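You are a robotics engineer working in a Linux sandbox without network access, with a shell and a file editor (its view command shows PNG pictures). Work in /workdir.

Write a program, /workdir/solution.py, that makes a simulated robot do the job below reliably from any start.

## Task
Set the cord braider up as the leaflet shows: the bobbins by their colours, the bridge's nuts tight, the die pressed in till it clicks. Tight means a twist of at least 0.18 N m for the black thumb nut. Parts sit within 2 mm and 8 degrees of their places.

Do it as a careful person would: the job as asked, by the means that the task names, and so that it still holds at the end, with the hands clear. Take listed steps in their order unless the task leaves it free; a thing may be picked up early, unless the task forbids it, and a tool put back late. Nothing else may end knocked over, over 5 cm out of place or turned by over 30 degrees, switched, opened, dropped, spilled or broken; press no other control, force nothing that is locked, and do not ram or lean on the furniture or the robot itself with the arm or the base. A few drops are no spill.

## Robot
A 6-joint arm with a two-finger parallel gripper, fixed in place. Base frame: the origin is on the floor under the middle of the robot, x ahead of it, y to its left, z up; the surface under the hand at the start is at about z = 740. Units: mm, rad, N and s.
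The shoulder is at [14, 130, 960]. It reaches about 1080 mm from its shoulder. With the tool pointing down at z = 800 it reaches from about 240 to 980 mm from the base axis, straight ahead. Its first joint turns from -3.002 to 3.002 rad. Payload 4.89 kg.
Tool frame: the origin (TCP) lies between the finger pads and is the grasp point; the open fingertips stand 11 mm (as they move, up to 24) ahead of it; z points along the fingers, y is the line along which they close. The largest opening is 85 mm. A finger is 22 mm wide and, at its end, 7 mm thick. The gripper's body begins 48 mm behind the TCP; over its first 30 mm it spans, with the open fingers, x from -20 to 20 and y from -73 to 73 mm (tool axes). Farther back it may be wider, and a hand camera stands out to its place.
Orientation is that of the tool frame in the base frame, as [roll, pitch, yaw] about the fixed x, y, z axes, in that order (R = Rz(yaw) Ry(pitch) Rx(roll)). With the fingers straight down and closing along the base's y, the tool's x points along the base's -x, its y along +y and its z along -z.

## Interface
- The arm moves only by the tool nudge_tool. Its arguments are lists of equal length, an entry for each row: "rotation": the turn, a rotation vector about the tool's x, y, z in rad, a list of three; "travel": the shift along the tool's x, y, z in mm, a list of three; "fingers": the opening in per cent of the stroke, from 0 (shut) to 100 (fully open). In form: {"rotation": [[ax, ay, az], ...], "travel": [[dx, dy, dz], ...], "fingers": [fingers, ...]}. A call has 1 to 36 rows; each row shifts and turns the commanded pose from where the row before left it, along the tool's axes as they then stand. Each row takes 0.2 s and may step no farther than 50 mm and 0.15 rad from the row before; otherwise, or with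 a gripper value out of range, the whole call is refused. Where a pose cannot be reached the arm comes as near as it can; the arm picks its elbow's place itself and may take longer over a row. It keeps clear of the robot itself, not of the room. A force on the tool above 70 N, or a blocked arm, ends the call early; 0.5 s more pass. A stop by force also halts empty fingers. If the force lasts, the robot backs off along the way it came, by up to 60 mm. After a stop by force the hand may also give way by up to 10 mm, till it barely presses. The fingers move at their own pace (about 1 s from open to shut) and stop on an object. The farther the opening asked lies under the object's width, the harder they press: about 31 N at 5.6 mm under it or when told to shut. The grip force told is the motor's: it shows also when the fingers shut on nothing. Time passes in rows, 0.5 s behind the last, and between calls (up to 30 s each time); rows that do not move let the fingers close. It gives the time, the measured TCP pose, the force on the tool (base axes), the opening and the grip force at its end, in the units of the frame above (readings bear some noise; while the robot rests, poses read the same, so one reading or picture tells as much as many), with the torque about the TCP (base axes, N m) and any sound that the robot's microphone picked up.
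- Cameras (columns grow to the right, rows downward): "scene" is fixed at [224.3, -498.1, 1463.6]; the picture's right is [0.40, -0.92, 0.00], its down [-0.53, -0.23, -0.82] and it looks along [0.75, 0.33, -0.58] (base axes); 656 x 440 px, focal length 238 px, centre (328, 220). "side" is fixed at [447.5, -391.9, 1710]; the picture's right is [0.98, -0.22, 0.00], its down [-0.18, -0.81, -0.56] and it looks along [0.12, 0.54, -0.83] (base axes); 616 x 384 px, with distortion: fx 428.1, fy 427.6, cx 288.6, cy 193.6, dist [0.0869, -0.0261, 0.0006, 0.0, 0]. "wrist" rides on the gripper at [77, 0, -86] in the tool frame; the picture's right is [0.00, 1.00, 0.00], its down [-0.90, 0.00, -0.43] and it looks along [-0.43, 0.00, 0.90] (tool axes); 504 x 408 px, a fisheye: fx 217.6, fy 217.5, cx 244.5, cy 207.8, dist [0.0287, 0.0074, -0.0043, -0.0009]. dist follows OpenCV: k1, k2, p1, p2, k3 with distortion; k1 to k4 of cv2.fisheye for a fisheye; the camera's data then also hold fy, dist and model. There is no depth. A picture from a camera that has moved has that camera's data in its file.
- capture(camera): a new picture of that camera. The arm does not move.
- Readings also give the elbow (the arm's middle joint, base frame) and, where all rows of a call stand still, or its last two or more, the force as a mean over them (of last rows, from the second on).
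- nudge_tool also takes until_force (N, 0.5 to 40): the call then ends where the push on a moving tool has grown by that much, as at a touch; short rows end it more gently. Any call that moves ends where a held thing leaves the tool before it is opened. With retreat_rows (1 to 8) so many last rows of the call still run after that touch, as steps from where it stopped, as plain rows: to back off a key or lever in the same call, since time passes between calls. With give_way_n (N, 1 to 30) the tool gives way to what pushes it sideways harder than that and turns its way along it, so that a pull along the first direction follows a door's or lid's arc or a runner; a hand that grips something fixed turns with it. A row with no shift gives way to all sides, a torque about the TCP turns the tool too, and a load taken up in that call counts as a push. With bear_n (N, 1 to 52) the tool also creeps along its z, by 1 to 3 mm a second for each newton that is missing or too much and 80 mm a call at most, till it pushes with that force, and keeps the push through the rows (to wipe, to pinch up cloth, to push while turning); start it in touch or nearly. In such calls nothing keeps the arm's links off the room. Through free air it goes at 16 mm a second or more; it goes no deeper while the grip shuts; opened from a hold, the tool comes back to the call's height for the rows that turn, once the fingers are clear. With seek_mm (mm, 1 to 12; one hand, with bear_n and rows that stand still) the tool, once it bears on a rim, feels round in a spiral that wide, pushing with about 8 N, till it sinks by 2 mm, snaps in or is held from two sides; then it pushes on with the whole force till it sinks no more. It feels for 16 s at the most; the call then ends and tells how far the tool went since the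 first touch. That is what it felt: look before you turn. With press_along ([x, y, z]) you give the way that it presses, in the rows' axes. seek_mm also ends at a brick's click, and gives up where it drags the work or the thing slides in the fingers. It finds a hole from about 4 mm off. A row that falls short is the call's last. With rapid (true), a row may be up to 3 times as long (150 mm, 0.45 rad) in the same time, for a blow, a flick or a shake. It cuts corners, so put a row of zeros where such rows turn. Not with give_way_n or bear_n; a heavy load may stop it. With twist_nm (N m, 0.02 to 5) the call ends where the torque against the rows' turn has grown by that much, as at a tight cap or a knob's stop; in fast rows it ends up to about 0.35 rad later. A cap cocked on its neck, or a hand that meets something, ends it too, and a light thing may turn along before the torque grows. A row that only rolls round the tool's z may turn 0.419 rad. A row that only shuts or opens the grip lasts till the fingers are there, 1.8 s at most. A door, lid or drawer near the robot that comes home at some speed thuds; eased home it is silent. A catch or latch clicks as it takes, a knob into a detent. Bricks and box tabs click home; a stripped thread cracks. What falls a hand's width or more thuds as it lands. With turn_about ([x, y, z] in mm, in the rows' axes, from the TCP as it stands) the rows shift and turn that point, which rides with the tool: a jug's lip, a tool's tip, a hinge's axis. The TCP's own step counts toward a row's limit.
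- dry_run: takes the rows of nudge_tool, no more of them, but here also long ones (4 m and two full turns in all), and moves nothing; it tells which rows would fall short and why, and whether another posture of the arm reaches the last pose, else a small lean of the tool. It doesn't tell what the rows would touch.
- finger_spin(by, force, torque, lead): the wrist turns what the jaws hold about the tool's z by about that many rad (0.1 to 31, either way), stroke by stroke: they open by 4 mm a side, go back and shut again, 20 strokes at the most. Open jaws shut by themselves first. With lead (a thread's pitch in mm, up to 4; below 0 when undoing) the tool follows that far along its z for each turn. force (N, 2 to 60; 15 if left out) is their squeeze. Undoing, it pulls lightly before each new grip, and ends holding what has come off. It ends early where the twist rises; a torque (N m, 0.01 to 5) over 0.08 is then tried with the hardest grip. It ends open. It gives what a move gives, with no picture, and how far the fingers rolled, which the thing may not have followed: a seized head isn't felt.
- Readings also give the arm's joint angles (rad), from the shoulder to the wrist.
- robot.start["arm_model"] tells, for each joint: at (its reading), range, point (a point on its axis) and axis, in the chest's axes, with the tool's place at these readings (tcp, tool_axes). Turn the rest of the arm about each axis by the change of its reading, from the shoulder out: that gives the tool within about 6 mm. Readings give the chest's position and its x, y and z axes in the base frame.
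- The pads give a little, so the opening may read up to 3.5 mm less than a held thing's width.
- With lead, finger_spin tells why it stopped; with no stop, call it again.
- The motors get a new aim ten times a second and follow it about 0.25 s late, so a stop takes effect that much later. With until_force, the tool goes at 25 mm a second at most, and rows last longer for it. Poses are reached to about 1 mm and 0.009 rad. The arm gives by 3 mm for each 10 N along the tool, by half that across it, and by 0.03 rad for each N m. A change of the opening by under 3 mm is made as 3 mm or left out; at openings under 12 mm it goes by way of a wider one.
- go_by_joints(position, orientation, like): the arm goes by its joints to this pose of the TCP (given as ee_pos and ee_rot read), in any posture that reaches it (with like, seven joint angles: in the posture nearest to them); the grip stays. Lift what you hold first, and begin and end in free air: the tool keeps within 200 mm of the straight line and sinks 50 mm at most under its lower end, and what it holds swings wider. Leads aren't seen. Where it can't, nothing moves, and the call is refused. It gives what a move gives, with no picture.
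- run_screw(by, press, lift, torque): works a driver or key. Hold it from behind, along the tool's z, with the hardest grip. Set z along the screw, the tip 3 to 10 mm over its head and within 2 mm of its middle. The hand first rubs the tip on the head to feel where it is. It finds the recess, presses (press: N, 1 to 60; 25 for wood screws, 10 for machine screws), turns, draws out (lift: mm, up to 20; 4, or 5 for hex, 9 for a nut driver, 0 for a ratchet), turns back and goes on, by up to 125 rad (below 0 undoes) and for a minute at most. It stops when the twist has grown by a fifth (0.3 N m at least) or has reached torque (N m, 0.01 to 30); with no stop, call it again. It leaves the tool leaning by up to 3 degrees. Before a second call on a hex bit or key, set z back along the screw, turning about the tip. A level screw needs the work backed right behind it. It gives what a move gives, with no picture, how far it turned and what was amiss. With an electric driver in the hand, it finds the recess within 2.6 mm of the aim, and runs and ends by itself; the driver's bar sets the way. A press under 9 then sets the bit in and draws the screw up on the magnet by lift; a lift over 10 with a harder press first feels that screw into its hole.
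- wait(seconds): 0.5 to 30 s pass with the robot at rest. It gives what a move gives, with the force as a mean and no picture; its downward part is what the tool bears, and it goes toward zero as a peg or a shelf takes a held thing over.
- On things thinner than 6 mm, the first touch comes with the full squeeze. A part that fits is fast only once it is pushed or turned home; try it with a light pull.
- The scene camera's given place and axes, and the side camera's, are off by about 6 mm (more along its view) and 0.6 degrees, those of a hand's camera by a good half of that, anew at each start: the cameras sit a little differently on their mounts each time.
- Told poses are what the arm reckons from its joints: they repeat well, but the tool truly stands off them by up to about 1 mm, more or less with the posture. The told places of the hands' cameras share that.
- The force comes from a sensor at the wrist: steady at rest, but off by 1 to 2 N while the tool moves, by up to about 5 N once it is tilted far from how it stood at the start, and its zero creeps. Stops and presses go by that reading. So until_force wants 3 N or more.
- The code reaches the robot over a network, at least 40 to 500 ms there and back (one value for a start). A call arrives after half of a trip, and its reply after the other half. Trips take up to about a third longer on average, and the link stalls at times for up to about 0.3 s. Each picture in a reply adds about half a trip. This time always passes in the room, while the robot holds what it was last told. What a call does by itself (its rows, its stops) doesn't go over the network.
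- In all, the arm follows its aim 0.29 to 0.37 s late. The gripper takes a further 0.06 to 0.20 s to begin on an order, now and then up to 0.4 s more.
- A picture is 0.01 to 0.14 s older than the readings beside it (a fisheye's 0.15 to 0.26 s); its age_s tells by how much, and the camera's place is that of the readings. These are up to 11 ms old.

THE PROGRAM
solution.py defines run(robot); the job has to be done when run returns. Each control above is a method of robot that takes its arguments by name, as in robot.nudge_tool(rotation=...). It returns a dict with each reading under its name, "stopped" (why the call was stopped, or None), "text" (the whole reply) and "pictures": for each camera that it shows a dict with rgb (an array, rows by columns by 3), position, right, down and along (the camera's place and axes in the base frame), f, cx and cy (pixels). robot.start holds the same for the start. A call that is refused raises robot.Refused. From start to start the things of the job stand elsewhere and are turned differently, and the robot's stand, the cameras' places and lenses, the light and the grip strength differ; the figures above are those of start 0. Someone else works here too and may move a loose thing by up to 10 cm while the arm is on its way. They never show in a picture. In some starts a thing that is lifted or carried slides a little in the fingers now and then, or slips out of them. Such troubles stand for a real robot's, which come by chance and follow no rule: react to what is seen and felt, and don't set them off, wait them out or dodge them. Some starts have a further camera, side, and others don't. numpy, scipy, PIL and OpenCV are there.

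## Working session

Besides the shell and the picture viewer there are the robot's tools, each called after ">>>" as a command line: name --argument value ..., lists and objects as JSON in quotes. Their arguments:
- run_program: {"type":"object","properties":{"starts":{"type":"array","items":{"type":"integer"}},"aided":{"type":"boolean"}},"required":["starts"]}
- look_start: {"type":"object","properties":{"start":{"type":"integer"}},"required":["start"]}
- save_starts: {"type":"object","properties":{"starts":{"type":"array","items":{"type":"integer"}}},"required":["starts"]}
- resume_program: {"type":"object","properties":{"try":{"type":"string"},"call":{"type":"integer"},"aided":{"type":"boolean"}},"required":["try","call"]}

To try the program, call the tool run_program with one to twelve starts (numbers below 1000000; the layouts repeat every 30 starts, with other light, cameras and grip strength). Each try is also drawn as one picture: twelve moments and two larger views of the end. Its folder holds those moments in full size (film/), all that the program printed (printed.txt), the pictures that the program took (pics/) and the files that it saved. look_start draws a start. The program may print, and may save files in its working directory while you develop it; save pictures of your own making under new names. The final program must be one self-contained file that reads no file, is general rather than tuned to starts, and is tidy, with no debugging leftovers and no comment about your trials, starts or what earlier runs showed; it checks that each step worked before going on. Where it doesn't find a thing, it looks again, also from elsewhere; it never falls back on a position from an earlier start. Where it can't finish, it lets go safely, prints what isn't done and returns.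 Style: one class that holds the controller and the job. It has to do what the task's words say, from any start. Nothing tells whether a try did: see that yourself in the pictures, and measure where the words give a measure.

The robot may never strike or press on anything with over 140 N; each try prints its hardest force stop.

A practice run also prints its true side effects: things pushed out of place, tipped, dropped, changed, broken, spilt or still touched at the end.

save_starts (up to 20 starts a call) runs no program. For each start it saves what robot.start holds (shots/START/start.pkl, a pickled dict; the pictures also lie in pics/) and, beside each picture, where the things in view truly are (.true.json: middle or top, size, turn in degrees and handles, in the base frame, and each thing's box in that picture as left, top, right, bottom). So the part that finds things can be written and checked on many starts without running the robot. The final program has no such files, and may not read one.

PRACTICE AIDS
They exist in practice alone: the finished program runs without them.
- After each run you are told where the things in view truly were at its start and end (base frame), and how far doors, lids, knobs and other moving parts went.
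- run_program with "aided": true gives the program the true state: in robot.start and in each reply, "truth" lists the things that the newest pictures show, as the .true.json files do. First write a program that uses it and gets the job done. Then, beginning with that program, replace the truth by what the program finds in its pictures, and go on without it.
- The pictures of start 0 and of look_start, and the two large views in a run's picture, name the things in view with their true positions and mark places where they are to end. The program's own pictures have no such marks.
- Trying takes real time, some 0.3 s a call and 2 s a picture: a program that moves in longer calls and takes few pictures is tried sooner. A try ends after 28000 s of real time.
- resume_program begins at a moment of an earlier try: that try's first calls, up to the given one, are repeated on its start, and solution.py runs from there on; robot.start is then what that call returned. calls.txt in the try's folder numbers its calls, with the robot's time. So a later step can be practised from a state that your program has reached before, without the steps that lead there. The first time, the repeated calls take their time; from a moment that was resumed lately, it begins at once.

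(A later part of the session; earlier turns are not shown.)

```bash
cd /workdir && sed -n 720,1003p b_job.py; cat dev.py
```

```text
                steps = np.linspace(0, (last - first)[:3, 3], 31)[1:]
                self.follow(shifted(np.array([self.aim] * len(steps)), steps), bear_n=6,
                            press_along=(-self.aim[2, :3]).tolist())
                self.aim = self.tool
        self.line(backed(self.aim, 40), until_force=12)
        return self.look_round()

    def fitted_on_top(self):
        """The parts that sit over the bobbins, in the order in which they come off."""
        return [part for kind in ('die', 'nut', 'bridge') for part in self.seated + self.loose
                if part.kind == kind and part.pose[2, 3] > SHOULDER and self.on_braider(part.pose)]

    def take_off(self, part, to_turn=False):
        """Takes a fitted part off again and sets it on the table, the bridge on its other side if so told."""
        if part.kind == 'nut':
            seat = min(self.nut_seats(), key=lambda seat: apart(seat, part.pose))
            for _ in range(6 * (apart(seat, part.pose) < THREAD + 5)):
                self.reach_nut(seat)
                stopped = self.note(self.robot.finger_spin(by=-31, lead=-1, torque=1, force=15))['stopped']
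                self.aim = self.tool
                self.set_opening(self.opening)
                if 'come off' in (stopped or ''):
                    part.pose = shifted(seat, Z * THREAD)
                    break
            self.line(backed(self.aim, APPROACH))
        grasp = self.plan_grasp(part, purposes=['turn' if to_turn else 'seat'])
        if grasp is None:
            raise RuntimeError(f'the hand has no room at the {part.kind} part')
        self.pick(grasp)
        if to_turn and part.kind == 'bridge':
            self.lay_over()
        else:
            self.set_down()

    def recover(self):
        """Leaves the hand empty and in free air."""
        self.aim = self.tool
        with contextlib.suppress(RuntimeError):
            if self.held:
                self.line(shifted(self.aim, Z * 30), until_force=10)
                self.set_down()
        with contextlib.suppress(RuntimeError):
            if self.held:
                self.line(shifted(self.aim, Z * (TABLE - self.aim[2, 3])), until_force=4)
                self.let_go()
        if self.room(self.tool[None], self.opening, self.obstacles())[0] < 12:
            self.line(backed(self.aim, 45), until_force=15)

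    # ------------------------------------------------------------ seating

    def hover(self, seat, lift):
        """Brings the held part over its seat; gives its pose in the seat, or None if the hand has no room."""
        for _ in range(3):
            if self.held.kind == 'bridge':
                places = seat @ frame(axes=turn(math.pi * np.array([0 * X, X, Y, Z])))
            else:
                places = self.poses_for(seat[:3, 3])
            place = self.plan_put(places, lift + 8)
            if place is None:
                return None
            self.travel(shifted(place, Z * (lift + 8)) @ np.linalg.inv(self.held.grip))
            if not self.check_grip():
                break
        self.line_up(shifted(place, Z * lift) @ np.linalg.inv(self.held.grip))
        return place

    def insert(self, seat, depth, offsets=((0, 0), (0, 0))):
        """Lowers the held part by a depth onto its pins or into its hole; tells whether it went."""
        kind = self.held.kind
        for x, y in offsets:
            place = self.hover(shifted(seat, self.bench[:3, :3] @ (x, y, 0)), depth + 6)
            if place is None:
                return False
            enough, height = min(depth / 2, 20 if kind in COLOURS else 6), self.lower(place, 5)
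            if height > enough and kind != 'bridge':
                height = self.feel_in(place, 7)
            if height < enough and (kind != 'nut' or height > -5):
                return True
            self.line(shifted(self.aim, Z * (depth + 14 - height)))
        return False

    def place(self, kind, seat):
        """Brings the held part into its seat and lets it go; tells whether that worked."""
        if kind == 'nut':
            if not self.insert(shifted(seat, Z * THREAD), 8):
                return False
            rows = max(1, min(10, int((2.9 - self.roll) / .3)))
            self.nudge([.3 * Z] * rows, [np.zeros(3)] * rows, bear_n=5)
            self.aim = self.tool
            self.set_opening(self.held.width + 11)
            return True
        if kind == 'die':
            placed = self.insert(seat, 6)
            if placed:
                self.stay(bear_n=24)
        elif kind == 'bridge':
            placed = self.insert(seat, STUD_TOP - SHOULDER, ((0, 0), (0, 0), (0, 1.5), (0, -1.5), (1.5, 0), (-1.5, 0)))
        else:
            placed = self.insert(seat, SPINDLE_TOP - CARRIER_TOP)
        if placed:
            self.let_go()
        return placed

    def go_over(self, point, opening):
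        """Brings the upright hand to where its fingertips are just over a point."""
        tools = frame(point + Z * (fingertip(opening) + 12), HEADINGS @ DOWN)
        solids, swing = self.obstacles(), np.linalg.norm((tools - self.tool)[:, :3, :3], axis=(1, 2))
        best = self.choose(tools, swing, lambda i: self.room(tools[i], opening, solids))
        if best is None:
            raise RuntimeError('the hand has no room over the bridge')
        self.travel(tools[best], opening)
        self.line_up(tools[best])

    def reach_nut(self, seat):
        """Brings the open fingers down round a nut on its stud."""
        shape = SHAPES['nut']
        if np.linalg.norm((self.tool - seat)[:2, 3]) > 4 or self.tool[2, 3] > seat[2, 3] + 45:
            self.go_over(seat[:3, 3] + Z * (shape.high + THREAD), 2 * shape.radius + 11)
        self.line(frame(np.r_[self.aim[:2, 3], seat[2, 3] + shape.high + fingertip(2 * shape.radius) - 5.5],
                        self.aim[:3, :3]), until_force=6)

    def tighten(self, seat):
        """Screws down the nut that stands on a stud till the twist has risen twice in a row."""
        self.reach_nut(seat)
        stops = []
        for twist in TWISTS:
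            stops.append(self.note(self.robot.finger_spin(by=31, lead=1, torque=twist, force=15))['stopped'] or '')
            tight = sum('twist' in stop for stop in stops[-2:]) == 2
            if tight or stops[-1] and 'twist' not in stops[-1]:
                break
        self.aim = self.tool
        self.line(backed(self.aim, APPROACH))
        if not tight:
            raise RuntimeError(f'the nut did not come tight ({stops[-1]})')

    def press_home(self, seat):
        """Presses the die with the shut fingertips, unless its click has been heard."""
        for force in (30, 40):
            if not self.clicked():
                self.go_over(seat[:3, 3] + Z * (SHAPES['die'].high + 8), 0)
                self.line(shifted(self.aim, -Z * 24), until_force=5)
                is_in = abs(self.tool[2, 3] - fingertip(0) - seat[2, 3] - SHAPES['die'].high) < 4
                if is_in:
                    self.stay(bear_n=force)
                self.line(backed(self.aim, APPROACH))
                if not is_in:
                    raise RuntimeError('the die is not in its hole')

    def clicked(self):
        return 'snap' in self.heard or 'click' in self.heard

    def fetch(self, kind, seat, is_ready):
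        """Does one handling that gets a part of a kind nearer to its seat; tells whether it is in."""
        parts = sorted((part for part in self.loose if part.kind == kind), key=lambda part: (
            not self.on_braider(part.pose), not part.checked, apart(part.pose, self.tool)))
        if not parts:
            self.doubted = []
            raise RuntimeError(f'no {kind} part was found')
        for part in parts[:1] if self.on_braider(parts[0].pose) else parts:
            if not part.checked:
                self.inspect(part)
            off = part.pose[:3, 3] - seat[:3, 3] - Z * THREAD / 2 * (kind == 'nut')
            if math.hypot(*off[:2]) < 3 and abs(off[2]) < (6 if kind == 'nut' else 3.5):
                self.loose = other_than(self.loose, part)
                return True
            grasp = self.plan_grasp(part)
            if grasp:
                self.pick(grasp)
                if grasp.seats and is_ready and self.place(kind, seat):
                    if kind != 'nut' and self.sees(Record(kind=kind, pose=seat, match=1)) is None:
                        raise RuntimeError(f'the {kind} part is not in its seat')
                    return True
                self.set_down()
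                return False
        self.make_way(parts[0])
        return False

    def persist(self, handling, failure):
        """Repeats a handling till it tells that it is through, looking round anew when something goes amiss."""
        lost, troubles, self.doubted, self.failed_grasps = False, [], [], []
        for _ in range(TRIES):
            try:
                if lost:
                    self.recover()
                    self.look_round()
                if handling():
                    return
                lost, troubles = False, []
            except (RuntimeError, self.robot.Refused) as trouble:
                lost, troubles = True, troubles[-5:] + [str(trouble)]
                self.doubted.append(self.target)
                if troubles.count(str(trouble)) == 6:
                    break
                print('Trying again:', trouble)
        raise RuntimeError(failure)

    def fit(self, kind, seat):
        """Gets one part of a kind home; if earlier steps are undone to reach it, only out to the table."""
        fitted, self.heard = len(self.seated), ''

        def handling():
            is_ready = len(self.seated) == fitted
            if not is_ready and not any(part.kind == kind and self.on_braider(part.pose) for part in self.loose):
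                return True
            if not self.fetch(kind, seat, is_ready):
                return False
            if kind == 'nut':
                self.tighten(seat)
            if kind == 'die':
                self.press_home(seat)
            self.seated.append(Record(kind=kind, pose=seat, seat=seat, match=1))
            return True

        self.persist(handling, f'the {kind} part could not be fitted')
        if kind == 'die' and len(self.seated) > fitted and not self.clicked():
            self.turn_bridge()

    def turn_bridge(self):
        """Undoes the last steps and turns the bridge over: its sides look alike, but the die clicks from one."""
        def handling():
            for part in self.fitted_on_top()[:1]:
                self.take_off(part, to_turn=True)
            return not self.fitted_on_top()

        print('The die does not click; turning the bridge over.')
        self.persist(handling, 'the die did not click, and the bridge could not be turned over')

    def review(self):
        """Looks over the braider; a part that isn't in its seat counts as loose again."""
        views, seated = self.tour([MIDDLE_VIEW] + BRAIDER_VIEWS), []
        for part in self.seated:
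            shown = self.unhidden(views, part.pose[:3, 3], [part])
            fit = refine(shown, part.kind, part.pose, freedom([X, Y] + [2 * Z] * (part.kind == 'nut')), (2, 1, .5))[0]
            if support(shown, part.kind, fit) > MATCH - .2 and fit[2, 3] < part.seat[2, 3] + THREAD / 2:
                seated.append(part)
        if len(seated) < len(self.seated):
            self.seated = seated
            self.look_round()

    # ------------------------------------------------------------ the leaflet's steps

    def steps(self, pattern):
        """The leaflet's steps in their order: each part's kind and its pose when fitted."""
        bobbins = [(colour, shifted(spindle, Z * (CARRIER_TOP - BOBBIN.low))) for colour in COLOURS
                   for spindle, wanted in zip(self.spindles(), pattern) if wanted == colour]
        bridge = self.bench @ frame(Z * (SHOULDER + BRIDGE_TOP) / 2, turn(Z * math.pi / 2))
        die = self.bench @ frame(Z * (BRIDGE_TOP - SHAPES['die'].steps[0][1]))
        return [*bobbins, ('bridge', bridge), *(('nut', seat) for seat in self.nut_seats()), ('die', die)]

    def work_through(self, steps):
        """Does the first step that isn't done, till a look over the braider shows them all done."""
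        reviewed = False
        for _ in range(len(steps) + 16):
            left = [(kind, seat) for kind, seat in steps if not any(part.seat is seat for part in self.seated)]
            if left:
                self.fit(*left[0])
            elif reviewed:
                return
            else:
                self.review()
            reviewed = not left
        raise RuntimeError('parts do not stay in their seats')

    def run(self):
        try:
            self.find_braider()
            self.find_furniture()
            steps = self.steps(self.read_leaflet())
            self.take_stock()
            self.work_through([step for step in steps if step[0] in COLOURS])
            self.work_through(steps)
            print('The braider is set up.')
        except (RuntimeError, self.robot.Refused) as trouble:
            left = [kind for kind, count in COUNTS.items()
                    for _ in range(count - sum(part.kind == kind for part in self.seated))]
            print(f'Stopped: {trouble}. Not fitted: {", ".join(left) or "nothing"}.')
        if self.furniture:
            with contextlib.suppress(RuntimeError, self.robot.Refused):
                self.recover()
                self.tour([RESTING_VIEW])


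def run(robot):
    BraiderSetup(robot).run()


# ======== development logging only
import pickle, time as _time, traceback
np.set_printoptions(suppress=True, precision=2, linewidth=220)
_KIND={'scarlet bobbin':'scarlet','ivory bobbin':'ivory','navy bobbin':'navy','lemon bobbin':'lemon','black thumb nut':'nut','braiding die':'die','die bridge':'bridge'}
class _Spy:
    def __init__(self, robot):
        self._r=robot; self.start=robot.start; self.Refused=robot.Refused; self.n=0; self.t=0; self.truth=robot.start.get('truth'); self.f=open('log.txt','w')
    def log(self,*a):
        print(f'[{self.n} {self.t:.0f}s]',*a,file=self.f,flush=True)
    def __getattr__(self,name):
        fn=getattr(self._r,name)
        def call(**k):
            self.n+=1
            if self.n>CAP: raise KeyError('cap')
            try: r=fn(**k)
            except self.Refused as e:
                self.log('   REFUSED',name,e); raise
            self.t=r.get('time_s',self.t)
            if r.get('truth'): self.truth=r['truth']
            o={a:b for a,b in k.items() if a not in('rotation','travel','fingers')}
            if name not in('capture','wait') or r.get('heard'):
                self.log('     .',name[:6],len(k.get('travel',[])),k.get('fingers',[''])[0] if 'fingers' in k else '',o or '','pos',np.array(r['ee_pos']),'F',np.array(r['contact_force']),'Tz',r['ft_torque'][2],'w',r['gripper_width'],'g',r['grip_force'],'q6',r['joint angles'][-1],r.get('stopped') or '',('HEARD '+str(r['heard'])) if r.get('heard') else '', {a:r[a] for a in ('fingers rolled','strokes') if a in r} or '')
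            return r
        return call
def _short(j,x):
    if isinstance(x,np.ndarray) and x.shape==(4,4):
        return f'{carry(np.linalg.inv(j.bench),x[:3,3]).round(1) if j.bench is not None else x[:3,3]}T{tilt_of(x):.0f}'
    if isinstance(x,Record):
        return '{'+' '.join(f'{a}={_short(j,b)}' for a,b in vars(x).items() if a in('kind','pose','tool','width','tilt','lift','seats'))+'}'
    if isinstance(x,(tuple,list)): return '('+', '.join(_short(j,y) for y in x[:8])+')'
    if isinstance(x,float): return f'{x:.2f}'
    if isinstance(x,np.ndarray): return str(x.round(2)) if x.size<10 else f'arr{x.shape}'
    return str(x)
DROPS=0 #dict(scarlet=1,ivory=1,navy=1,lemon=1,bridge=2,nut=3,die=2)
SEED=0
CAP=750
class Dev(BraiderSetup):
    def follow(self,path,**o):
        if not hasattr(self,'rng'): self.rng=np.random.default_rng(int(abs(self.tool[:3,3].sum()*10))+SEED); self.dropped={}
        if DROPS and self.held and not o and len(path)>6 and self.stack[-1:]==['hover'] and self.dropped.get(self.held.kind,0)<DROPS.get(self.held.kind,0) and self.rng.random()<(.6 if self.held.kind in COLOURS else 1):
            kind=self.held.kind; self.dropped[kind]=self.dropped.get(kind,0)+1; k=int(self.rng.integers(1,len(path))); path=path[:k+3][:36]
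            poses=np.concatenate([self.aim[None],path]); st=np.linalg.inv(poses[:-1])@poses[1:]; k=min(k,len(path)-1)
            self.robot.log('   INJECT drop',kind,'row',k,'of',len(path),_short(self,path[k]))
            self.note(self.robot.nudge_tool(rotation=Rotation.from_matrix(st[:,:3,:3]).as_rotvec().tolist(),travel=st[:,:3,3].tolist(),fingers=[0.]*k+[(self.held.width+11)/.86]*(len(path)-k)))
            self.opening=self.held.width+11; self.held=None; self.aim=self.tool; raise RuntimeError('injected '+kind)
        return super().follow(path,**o)
    def fit(self,kind,seat):
        try: return self._fit(kind,seat)
        except RuntimeError as e:
            if not DROPS: raise
            self.robot.log('   GAVEUP',kind); print('GAVEUP',kind); self.dump()
            if kind=='bridge': raise
            self.recover(); self.loose=[p for p in self.loose if p.kind!=kind or self.missing(kind)<0]; self.seated.append(Record(kind=kind,pose=seat,seat=seat,match=1))
    def sees(self,part):
        kind,pose=part.kind,part.pose; r=super().sees(part); v=self.unhidden([self.last],pose[:3,3],[part]); q=pose if r is None else r
        self.robot.log('     sees',kind,r is not None,f'{support(v,kind,q):.2f}',q[:3,3]-pose[:3,3],self.tr(kind,q)); return r
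    def review(self):
        if DROPS: return
        n=len(self.seated); seated=list(self.seated); k=len(self.shots); self.recent=[]; super().review()
        self.robot.log('  review',n,len(self.seated),[f'{p.kind}{support(self.unhidden(self.recent[:3],p.pose[:3,3],[p]),p.kind,p.pose):.2f}' for p in seated])
    def __init__(self,robot):
        self.shots=[]; self.stack=[]; super().__init__(robot)
    def tr(self,kind,pose):
        c=[t for t in (self.robot.truth or []) if _KIND.get(t['name'])==kind]
        if not c: return ''
        t=min(c,key=lambda t:np.linalg.norm(np.array(t['centre'])-pose[:3,3]))
        return f"ERR{pose[:3,3]-np.array(t['centre'])} T{tilt_of(pose):.0f}/{t['tilt']}"
    def look(self):
        v=self.last=super().look(); self.recent=getattr(self,'recent',[])[-8:]+[v]
        cv2.imwrite(f's{self.robot.n}.png',v.rgb.astype(np.uint8)[...,::-1])
        self.shots.append(dict(n=self.robot.n,tag='/'.join(self.stack),told=v.told,tool=v.tool,width=self.width,lens=(v.f,v.fy,v.cx,v.cy,v.dist),truth=self.robot.truth,
            held=self.held and (self.held.kind,self.held.grip.copy()),loose=[(p.kind,p.pose.copy()) for p in self.loose],seated=[(p.kind,p.pose.copy()) for p in self.seated]))
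        return v
    def dump(self):
        pickle.dump(dict(shots=self.shots,bench=self.bench,mount=self.mount,cast=self.cast,furniture=self.furniture,shoulder=self.shoulder),open('shots.pkl','wb'))
def _wrap(name):
    base=getattr(BraiderSetup,name)
    def f(self,*a,**k):
        self.stack.append(name); self.dbg=None; c=_time.process_time(); ind=' '*len(self.stack)
        if name in('fit','set_down','make_way','take_off'): self.robot.log(ind+'>>',name,_short(self,a))
        try:
            r=base(self,*a,**k); x=''
            if name=='check_grip' and self.held: x=self.tr(self.held.kind,self.tool@self.held.grip)
            if name=='inspect': x=_short(self,a[0])+self.tr(a[0].kind,a[0].pose)
            if name=='plan_grasp' and r: x=self.tr(r.part.kind,r.part.pose)
            if name=='is_seated': x=self.tr(a[0],a[1])
            if name=='take_stock': x=f'N={len(self.loose)+len(self.seated)}'+' '.join(f'\n      {_short(self,p)} {getattr(p,"match",0):.2f} {self.tr(p.kind,p.pose)}' for p in self.loose)
            self.robot.log(ind+name,'->',_short(self,r),x,'' if self.dbg is None or name=='read_leaflet' else 'dbg '+_short(self,tuple(d if getattr(d,'shape',0)!=(4,4) else np.r_[d[:3,3],np.degrees(Rotation.from_matrix(d[:3,:3]).as_rotvec())] for d in self.dbg)),f'cpu{_time.process_time()-c:.0f}')
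            self.dbg=None
            if name=='fit': self.dump()
            return r
        except RuntimeError as e:
            self.robot.log(ind+name,'RAISED',e,_short(self,self.dbg) if self.dbg is not None else ''); self.dbg=None; raise
        finally: self.stack.pop()
    setattr(Dev,'_fit' if name=='fit' else name,f)
for _n in 'find_braider read_leaflet take_stock look_round inspect pick plan_grasp plan_slide plan_spot check_grip lower set_down hover feel_in tighten press_home recover fit make_way take_off lay_over turn_bridge'.split():
    if hasattr(BraiderSetup,_n): _wrap(_n)
_print=print
def print(*a,**k):
    if not(DROPS and str(a[0]).startswith('Trying')): _print(*a,**k)
def run(robot):
    j=Dev(_Spy(robot))
    try: j.run()
    except Exception: print(traceback.format_exc()[-900:]); j.robot.log(traceback.format_exc())
    j.dump(); print('calls',j.robot.n,'time',j.robot.t)
```

```bash
cd /workdir && sed -n 255,470p a_head.py
```

```text
        view.layers.update(paint=paint, like=like.astype(np.float32))
    return view.layers['like']


def blurred(view, paint, pixels):
    """The balanced picture and its likeness to a paint, smoothed for edges so many pixels wide."""
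    if view.layers.get('blur') != (paint, pixels):
        stack = np.dstack([balance(view)[0], likeness(view, paint)])
        view.layers.update(blur=(paint, pixels), stack=cv2.GaussianBlur(stack, (0, 0), .55 * pixels))
    return view.layers['stack']


def outline(shape, eye):
    """Edge points seen from eyes (in the shape's frame): sight lines, normals, lengths, silhouette flags."""
    edges = np.broadcast_to(shape.edges, (len(eye),) + shape.edges.shape)
    if shape.walls is not None:
        radius, z, length, side = shape.walls.T
        spread = np.arccos(np.minimum(radius / (np.hypot(eye[:, :1], eye[:, 1:2]) + 1e-6), 1))
        angle = np.arctan2(eye[:, 1:2], eye[:, :1]) + side * spread
        radial = np.stack([np.cos(angle), np.sin(angle), 0 * angle], -1)
        toward = np.broadcast_to(eye[:, None], radial.shape)
        walls = [radial * radius[:, None] + np.outer(z, Z), 0 * radial + np.outer(length, Z),
                 toward, -toward, radial]
        edges = np.concatenate([edges, np.stack(walls, 2)], 1)
    point, step, face_a, face_b, outward = np.moveaxis(edges.astype(np.float32), 2, 0)
    sight = unit(point - eye[:, None].astype(np.float32))
    a, b = np.einsum('nki,nki->nk', sight, face_a) < 0, np.einsum('nki,nki->nk', sight, face_b) < 0
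    seen = a | b
    if shape.walls is not None:
        under = shape.steps[0][1] - point[..., 2]
        hit = point[..., :2] + sight[..., :2] * (under / np.minimum(sight[..., 2], -1e-3))[..., None]
        seen &= ~((under > .1) & (np.hypot(hit[..., 0], hit[..., 1]) < shape.radius))
    normal = np.cross(step, sight)
    length = np.linalg.norm(normal, axis=-1)
    normal *= (np.sign(np.einsum('nki,nki->nk', normal, outward)) / (length + 1e-6))[..., None]
    hole = np.einsum('nki,nki->nk', face_a, face_b) > .9
    return sight, normal, length * seen, (a != b) | hole


def evidence(view, kind, poses, width):
    """For each pose, the outline's length in view and how much of it the picture bears out."""
    axes = poses[:, :3, :3]
    eye = np.einsum('nji,nj->ni', axes, view.pose[:3, 3] - poses[:, :3, 3])
    sight, normal, length, silhouette = outline(SHAPES[kind], eye)
    pixels = max(1, round(width * view.f / np.linalg.norm(eye[0])))
    stack = blurred(view, PAINT.get(kind, kind), pixels)
    to_camera = (np.swapaxes(axes, 1, 2) @ view.pose[:3, :3]).astype(np.float32)
    sight, normal = sight @ to_camera, normal @ to_camera * (pixels / view.f)
    inner, outer = lens(view, sight - normal), lens(view, sight + normal)
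    length = length * sample(view.clear, inner) * sample(view.clear, outer)
    inner, outer = sample(stack, inner), sample(stack, outer)
    contrast = np.linalg.norm(inner[..., :3] - outer[..., :3], axis=-1)
    edge = contrast / (contrast + .2)
    paint = np.where(silhouette, inner[..., 3] - outer[..., 3], (inner[..., 3] + outer[..., 3] - 2) / 4)
    return length.sum(1), (length * (edge + .5 * paint)).sum(1)


def merit(views, kind, poses, width):
    total = 0
    for view in views:
        length, borne = evidence(view, kind, poses, width)
        total = total + borne - .58 * length
    return total


def support(views, kind, pose):
    """How well the pictures bear one pose out: about 0.1 for nothing there, over 0.4 for a match."""
    length, borne = np.sum([evidence(view, kind, pose[None], .5) for view in views], 0)[:, 0]
    return float(borne / (length + 20))


def freedom(shifts=(), turns=()):
    """The ways in which a fit may move a pose; each vector's length is the first spread."""
    return np.array([np.r_[s, 0, 0, 0] for s in shifts] + [np.r_[0, 0, 0, t] for t in turns], float)


def refine(views, kind, pose, ways, widths=(3, 1.5, .5)):
    """Moves a pose along the given ways till its outline fits the pictures; gives it with its merit."""
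    random = np.random.default_rng(0)
    mean, spread = np.zeros(len(ways)), np.eye(len(ways))

    def poses_at(amounts):
        twist = amounts @ ways
        return frame(pose[:3, 3] + twist[:, :3], turn(twist[:, 3:]) @ pose[:3, :3])

    for width in widths:
        for _ in range(4):
            amounts = random.multivariate_normal(mean, spread, 20 * len(ways))
            amounts[0] = mean
            best = amounts[np.argsort(-merit(views, kind, poses_at(amounts), width))[:3 * len(ways)]]
            spread = .35 * spread + .65 * (best - mean).T @ (best - mean) / len(best)
            mean = best.mean(0)
    poses = poses_at(mean[None])
    return poses[0], float(merit(views, kind, poses, widths[-1])[0])


def paint_map(views, paint, points):
    """The mean likeness to a paint at points (rows, columns, 3) over the views that show them well."""
    total, count = 0, .3
    for view in views:
        pixels, rays = project(view, points), points - view.pose[:3, 3]
        weight = sample(view.clear, pixels) * np.minimum(-unit(rays)[..., 2] / .8, 1) ** 4
        total = total + weight * sample(cv2.GaussianBlur(likeness(view, paint), (0, 0), 1), pixels)
        count = count + weight
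    return (total / count).astype(np.float32)


def blobs(views, kind, points):
    """How much a turned part's paint stands out from its surroundings at points 4 mm apart."""
    paint, size = paint_map(views, kind, points), 2.2 if kind in COLOURS else 1.3
    return cv2.GaussianBlur(paint, (0, 0), size) - .8 * cv2.GaussianBlur(paint, (0, 0), 3 * size)


def find_rectangle(image, pitch, size, hole=0.0):
    """Score, place (mm from the map's first cell) and turn of a rectangle in a map of rows along x."""
    cells = np.arange(-int(math.hypot(*size) / 2 / pitch) - 8, int(math.hypot(*size) / 2 / pitch) + 9) * pitch
    x, y = np.meshgrid(cells, cells, indexing='ij')
    best = (-1.0, None, None)
    for angle in np.radians(np.arange(0, 180, 4)):
        beyond = np.maximum(abs(x * math.cos(angle) + y * math.sin(angle)) - size[0] / 2,
                            abs(y * math.cos(angle) - x * math.sin(angle)) - size[1] / 2)
        inside = (beyond < 0) & (np.hypot(x, y) >= hole)
        outside = (beyond > 8) & (beyond < 30) | (np.hypot(x, y) < hole - 10)
        scores = cv2.filter2D(image, -1, (inside / inside.sum() - outside / outside.sum()).astype(np.float32),
                              borderType=cv2.BORDER_CONSTANT)
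        cell = np.unravel_index(scores.argmax(), scores.shape)
        if scores[cell] > best[0]:
            best = float(scores[cell]), np.array(cell) * pitch, angle
    return best


def best_views(views, point, count):
    """The nearest views that show a point and its surroundings."""
    around = point + lattice((-12, 12), (-12, 12), (0,))[None]
    ranks = []
    for view in views:
        ray = point - view.pose[:3, 3]
        shown = sample(view.clear, project(view, around)).mean()
        ranks.append(np.linalg.norm(ray) * (2 + unit(ray)[2]) / max(shown, .01) if shown > .4 else np.inf)
    return [views[i] for i in np.argsort(ranks)[:count] if ranks[i] < np.inf]


def axis_choices(kind):
    """Leans that cover all ways in which a turned part can lie."""
    leans = [np.zeros(3)]
    for tilt in np.radians(np.arange(22.5, 91 if kind in COLOURS else 181, 22.5)):
        count = max(1, round(14 * math.sin(tilt)))
        leans += [tilt * turn(Z * 2 * math.pi * i / count) @ X for i in range(count)]
    return turn(leans)


def faces_met(shape, eye, rays):
    """Which face of a turned part each ray meets, as weights: each step's end and wall, then the bore."""
    nearest = np.full(rays.shape[:2], np.inf)
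    weights = np.zeros(rays.shape[:2] + (4 * len(shape.steps) + 1,), np.float32)
    square, half = (rays[..., :2] ** 2).sum(-1) + 1e-9, rays[..., :2] @ eye[:2]
    for index, (radius, *ends) in enumerate(shape.steps):
        low, high = np.sort((np.reshape(ends, (2, 1, 1)) - eye[2]) / (rays[..., 2] + 1e-9), 0)
        root = np.sqrt(np.maximum(half ** 2 - square * (eye[:2] @ eye[:2] - radius ** 2), 0))
        enter = np.maximum(low, (-half - root) / square)
        hit = (enter < np.minimum(high, (root - half) / square)) & (enter < nearest)
        x, y, _ = (eye + rays[hit] * enter[hit, None]).T
        wall, bore = enter[hit] > low[hit], np.hypot(x, y) < shape.bore
        nearest[hit], weights[hit] = enter[hit], 0
        weights[hit, 4 * index:4 * index + 4] = np.c_[~wall & ~bore, wall, wall * x / radius, wall * y / radius]
        weights[hit, -1] = bore
    return weights, np.isfinite(nearest)


def shading_misfit(view, kind, pose):
    """How much of the light and shade within a turned part's outline its faces leave unexplained."""
    eye, steps = view.pose[:3, 3], np.arange(-20, 20.1, .5)
    facing = frame(pose[:3, 3], turn(lean_of(unit(eye - pose[:3, 3]))))
    points = carry(facing, lattice(steps, steps, [0])).reshape(len(steps), -1, 3)
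    pixels, blur = project(view, points), 1.9 * apart(view.pose, pose) / view.f
    weights, hit = faces_met(SHAPES[kind], carry(np.linalg.inv(pose), eye), (points - eye) @ pose[:3, :3])
    inside = cv2.GaussianBlur(hit * sample(view.clear, pixels), (0, 0), blur) > .98
    if not inside.any():
        return 0.0
    light = sample(view.rgb, pixels).mean(-1)[inside]
    terms = np.c_[cv2.GaussianBlur(weights, (0, 0), blur)[inside], np.argwhere(inside) / len(steps) - .5]
    return float(((light - terms @ np.linalg.lstsq(terms, light, rcond=.01)[0]) ** 2).sum() / (light.mean() + 4) ** 2)


def fit_part(views, kind, near, tries):
    """Pose of a turned part whose middle lies within about 10 mm of a point, from so many first guesses."""
    size = 5.0 if kind in COLOURS else 3.0
    for _ in range(2):
        poses = frame(near + size * lattice((-1, 0, 1), (-1, 0, 1), (-1, 0, 1)), axis_choices(kind)[:, None])
        poses[..., 2, 3] = np.maximum(poses[..., 2, 3], TABLE + reach_down(kind, poses))
        merits = np.array([merit(views, kind, row, .8 * size) for row in poses])
        seeds = poses[np.arange(len(poses)), merits.argmax(1)]
        ranked = seeds[np.argsort(-merits.max(1))]
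        near = ranked[:8, :3, 3].mean(0)
    upright, score = refine(views, kind, seeds[0], freedom(.6 * size * np.eye(3)))
    fits, tried = [(upright, score + .02 * sum(evidence(view, kind, upright[None], .5)[0][0] for view in views))], []
    for seed in ranked:
        if len(tried) < tries and all(seed[:3, 2] @ axis < .8 for axis in tried):
            tried.append(seed[:3, 2])
            fits.append(refine(views, kind, seed, freedom(.5 * size * np.eye(3), .17 * seed[:3, :2].T)))
    poses = np.array([pose for pose, _ in fits])
    sunk = np.maximum(TABLE + reach_down(kind, poses) - poses[:, 2, 3], 0)
    best = np.argmax([score - 30 * max(depth - 3, 0) - sum(shading_misfit(view, kind, pose) for view in views
                                                           if kind not in COLOURS)
                      for (pose, score), depth in zip(fits, sunk)])
    return shifted(poses[best], Z * sunk[best])


def fit_bridge(views, points):
    """Pose of the bridge from points that look like its paint."""
    random, size = np.random.default_rng(0), SHAPES['bridge'].size
    starts, ends = points[random.integers(len(points), size=(2, 200))]
    rays = points - starts[:, None]
    near = np.linalg.norm(np.cross(rays, unit(ends - starts + .1)[:, None]), axis=-1) < 15
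    points = points[near[near.sum(1).argmax()]]
    along = np.linalg.svd(points - points.mean(0), full_matrices=False)[2][0]
```

```bash
cd /workdir && cat t31.py; echo -----; cat t32.py; echo ----; cat off.py; cat t11.py | head -50; ls runs | tail -20
```

```text
from t11 import *
import core,glob
cases=[]
for run in sorted(glob.glob('runs/*/shots.pkl')):
    run=run.split('/')[1]
    if int(run[:3])<20: continue
    try: d=load(run)
    except Exception: continue
    for s in d['shots']:
        if s['tag'].endswith('check_grip') and s['held'] and s['held'][0]=='bridge' and s['truth']:
            t=[t for t in s['truth'] if t['name']=='die bridge']
            if not t or t[0]['centre'][2]<900: continue
            s=dict(s,rgb=view(d,s).rgb.astype(np.uint8)); cases.append((run,{k:d[k] for k in('mount','cast','bench')},s,t[0]))
pickle.dump(cases,open('v/bridge_cases.pkl','wb')); print(len(cases))
for run,d,s,t in cases:
    g=s['held'][1]; p=s['tool']@g
    print(run,s['n'],'pitch',np.degrees(np.arcsin(g[2,0])).round(),'grip',g[:3,3].round(1),'err along/z',((p[:3,3]-t['centre'])@s['tool'][:3,0]).round(1),(p[2,3]-t['centre'][2]).round(1),'tilt',tilt_of(p).round(1),t['tilt'],np.diff(t['foot_top_z']))
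-----
from t11 import *
import core,time
cases=pickle.load(open('v/bridge_cases.pkl','rb'))
def face_marks(side):
    e=SHAPES['bridge'].edges
    xs=np.arange(-126,127,6.); ys=np.arange(-8,9,2.)
    rows=[((x,12*s,0),s*Y) for x in xs for s in(-1,1)]+[((132*s,y,0),s*X) for y in ys for s in(-1,1)]
    for x,r in((-120,RH),(0,RC),(120,RH)):
        for a in np.radians(np.arange(0,360,15)):
            u=np.array([math.cos(a),math.sin(a),0]); rows.append((x*X+r*u,-u))
    rows=np.array(rows,float); return rows[:,0]+4*side*Z,rows[:,1]
RH,RC=float(sys.argv[1]),float(sys.argv[2])
def fit(view,pose,tool):
    side=np.sign(carry(np.linalg.inv(pose),view.pose[:3,3])[2]); pts,out=face_marks(side)
    vis=sample(cv2.erode(view.clear,np.ones((3,3))),project(view,carry(pose,pts))[None])[0]>.99; pts,out=pts[vis],out[vis]
    red=view.rgb[...,0]-view.rgb[...,1]; x,y,z=tool[:3,:3].T
    ways=freedom([1.5*x,3*z,.2*y],[.06*y,.003*z]); random=np.random.default_rng(0); mean,spread=np.zeros(len(ways)),np.eye(len(ways))
    def at(a):
        t=a@ways; return frame(pose[:3,3]+t[:,:3],turn(t[:,3:])@pose[:3,:3])
    for w in (2.5,1.5,.8,.8):
        im=cv2.GaussianBlur(red,(0,0),w)
        for _ in range(5):
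            a=random.multivariate_normal(mean,spread,300); a[0]=mean; P=at(a)
            sc=(sample(im,project(view,carry(P,pts-out*.4*w)))-sample(im,project(view,carry(P,pts+out*.4*w)))).sum(1)
            b=a[np.argsort(-sc)[:30]]; spread=.35*spread+.65*(b-mean).T@(b-mean)/len(b); mean=b.mean(0)
    return at(mean[None])[0],sc.max()/len(pts),mean@ways
last=None; E=[]
for run,d,s,t in cases:
    if t['tilt']==90: continue
    v=view(d,s); g=s['held'][1]
    if last is None or last[0]!=run or s['n']-last[1]>20: g0=g
    last=(run,s['n']); p=s['tool']@g0
    t0=time.time(); f,sc,tw=fit(v,p,s['tool']); e=f[:3,3]-t['centre']; al=unit(s['tool'][:3,0]*(1,1,0)); ti=tilt_of(f); ti=min(ti,180-ti); tt=np.degrees((np.diff(t['foot_top_z'])[0]-8)/264)
    E.append((e@al,e[2],ti-tt))
    print(run,s['n'],'pitch %3.0f'%np.degrees(np.arcsin(g0[2,0])),'err al %5.1f z %5.1f  tilt %4.1f/%4.1f'%(e@al,e[2],ti,tt),' moved al %5.1f z %5.1f y %4.1f'%(tw[:3]@al,tw[2],tw[:3]@s['tool'][:3,1]),'sc %.0f'%sc)
print(np.mean(E,0),np.std(E,0),time.time()-t0)
----
from core import *
import pickle, cal, vis, time, sys
np.set_printoptions(suppress=True,precision=2,linewidth=200)
C2=pickle.load(open('calib2.pkl','rb'))
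KIND={'scarlet bobbin':'scarlet','ivory bobbin':'ivory','navy bobbin':'navy','lemon bobbin':'lemon','black thumb nut':'nut','braiding die':'die','die bridge':'bridge'}
class R: pass
def job(s):
    r=R(); r.start=pickle.load(open(f'shots/{s}/start.pkl','rb')); j=BraiderSetup(r)
    d=pickle.load(open(cal.surveys()[s],'rb')); disc,j.mount=C2[s]; j.bench=shifted(disc,-Z*disc[2,3]); vs=[]
    for c in d['views']:
        v=make_view(c); v.pose=v.told@j.mount; v.tool=frame(c['ee_pos'],Rotation.from_euler('xyz',c['ee_rot']).as_matrix()); mask_hand(v,v.tool,85); vs.append(v)
    j.views=[vs[i] for i in (3,2,1,0,4,5,6,7)]; j.take_cast(); j.tour=lambda st:[]
    j.truth=[(KIND.get(t['name'],t['name']),np.array(t['centre']),t['tilt'],t['yaw']) for t in d['truth']]
    return j
def loc(j,p): return carry(np.linalg.inv(j.bench),p)
from sh import *
import off
def mk(run,n):
    d=load(run); s=shot(d,n); r=off.R(); r.start=pickle.load(open(f'shots/{int(run.split("start")[1])%30}/start.pkl','rb')); j=BraiderSetup(r)
    j.bench,j.mount,j.cast,j.furniture,j.shoulder=d['bench'],d['mount'],d['cast'],d['furniture'],d['shoulder']
    j.loose=[Record(kind=k,pose=p,checked=True,match=1) for k,p in s['loose']]; j.seated=[Record(kind=k,pose=p) for k,p in s['seated']]; j.tool=j.aim=s['tool']
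    return d,s,j
if __name__=='__main__':
  for n,pos in ((110,(1040.7,364.7,803.2)),(165,(1028.7,356.5,815.8)),(192,(1028.7,358.5,844.3)),(218,(1031.9,359.9,830.6)),(245,(1028.1,352.1,834.7)),(272,(1041.9,378.1,822.3)),(300,None)):
    d,s,j=mk('020_start28',n)
    for p in (s['tool'][:3,3],pos):
        if p is None: continue
        t=frame(p,s['tool'][:3,:3]); a=posture(t[None],j.shoulder); sol=j.obstacles()
        g=np.array([[gaps(a.centres[:,i:i+1],a.radii[i:i+1],[q],200)[0] for q in sol] for i in range(len(a.radii))])
        i,k=np.unravel_index(g.argmin(),g.shape)
        print(n,'spare',a.spare,'min',g.min().round(1),'sphere',i,carry(np.linalg.inv(j.bench),a.centres[0,i]),'solid',k,j.on_bench(sol[k].pose), 'end',carry(np.linalg.inv(j.bench),a.centres[0,8]),'elbow',carry(np.linalg.inv(j.bench),a.centres[0,-1]))
038_start123
038_start124
038_start125
038_start126
038_start127
038_start128
038_start129
039_start130
039_start131
039_start132
039_start133
039_start134
039_start135
039_start136
039_start137
039_start138
039_start139
039_start140
039_start141
040_start47
```

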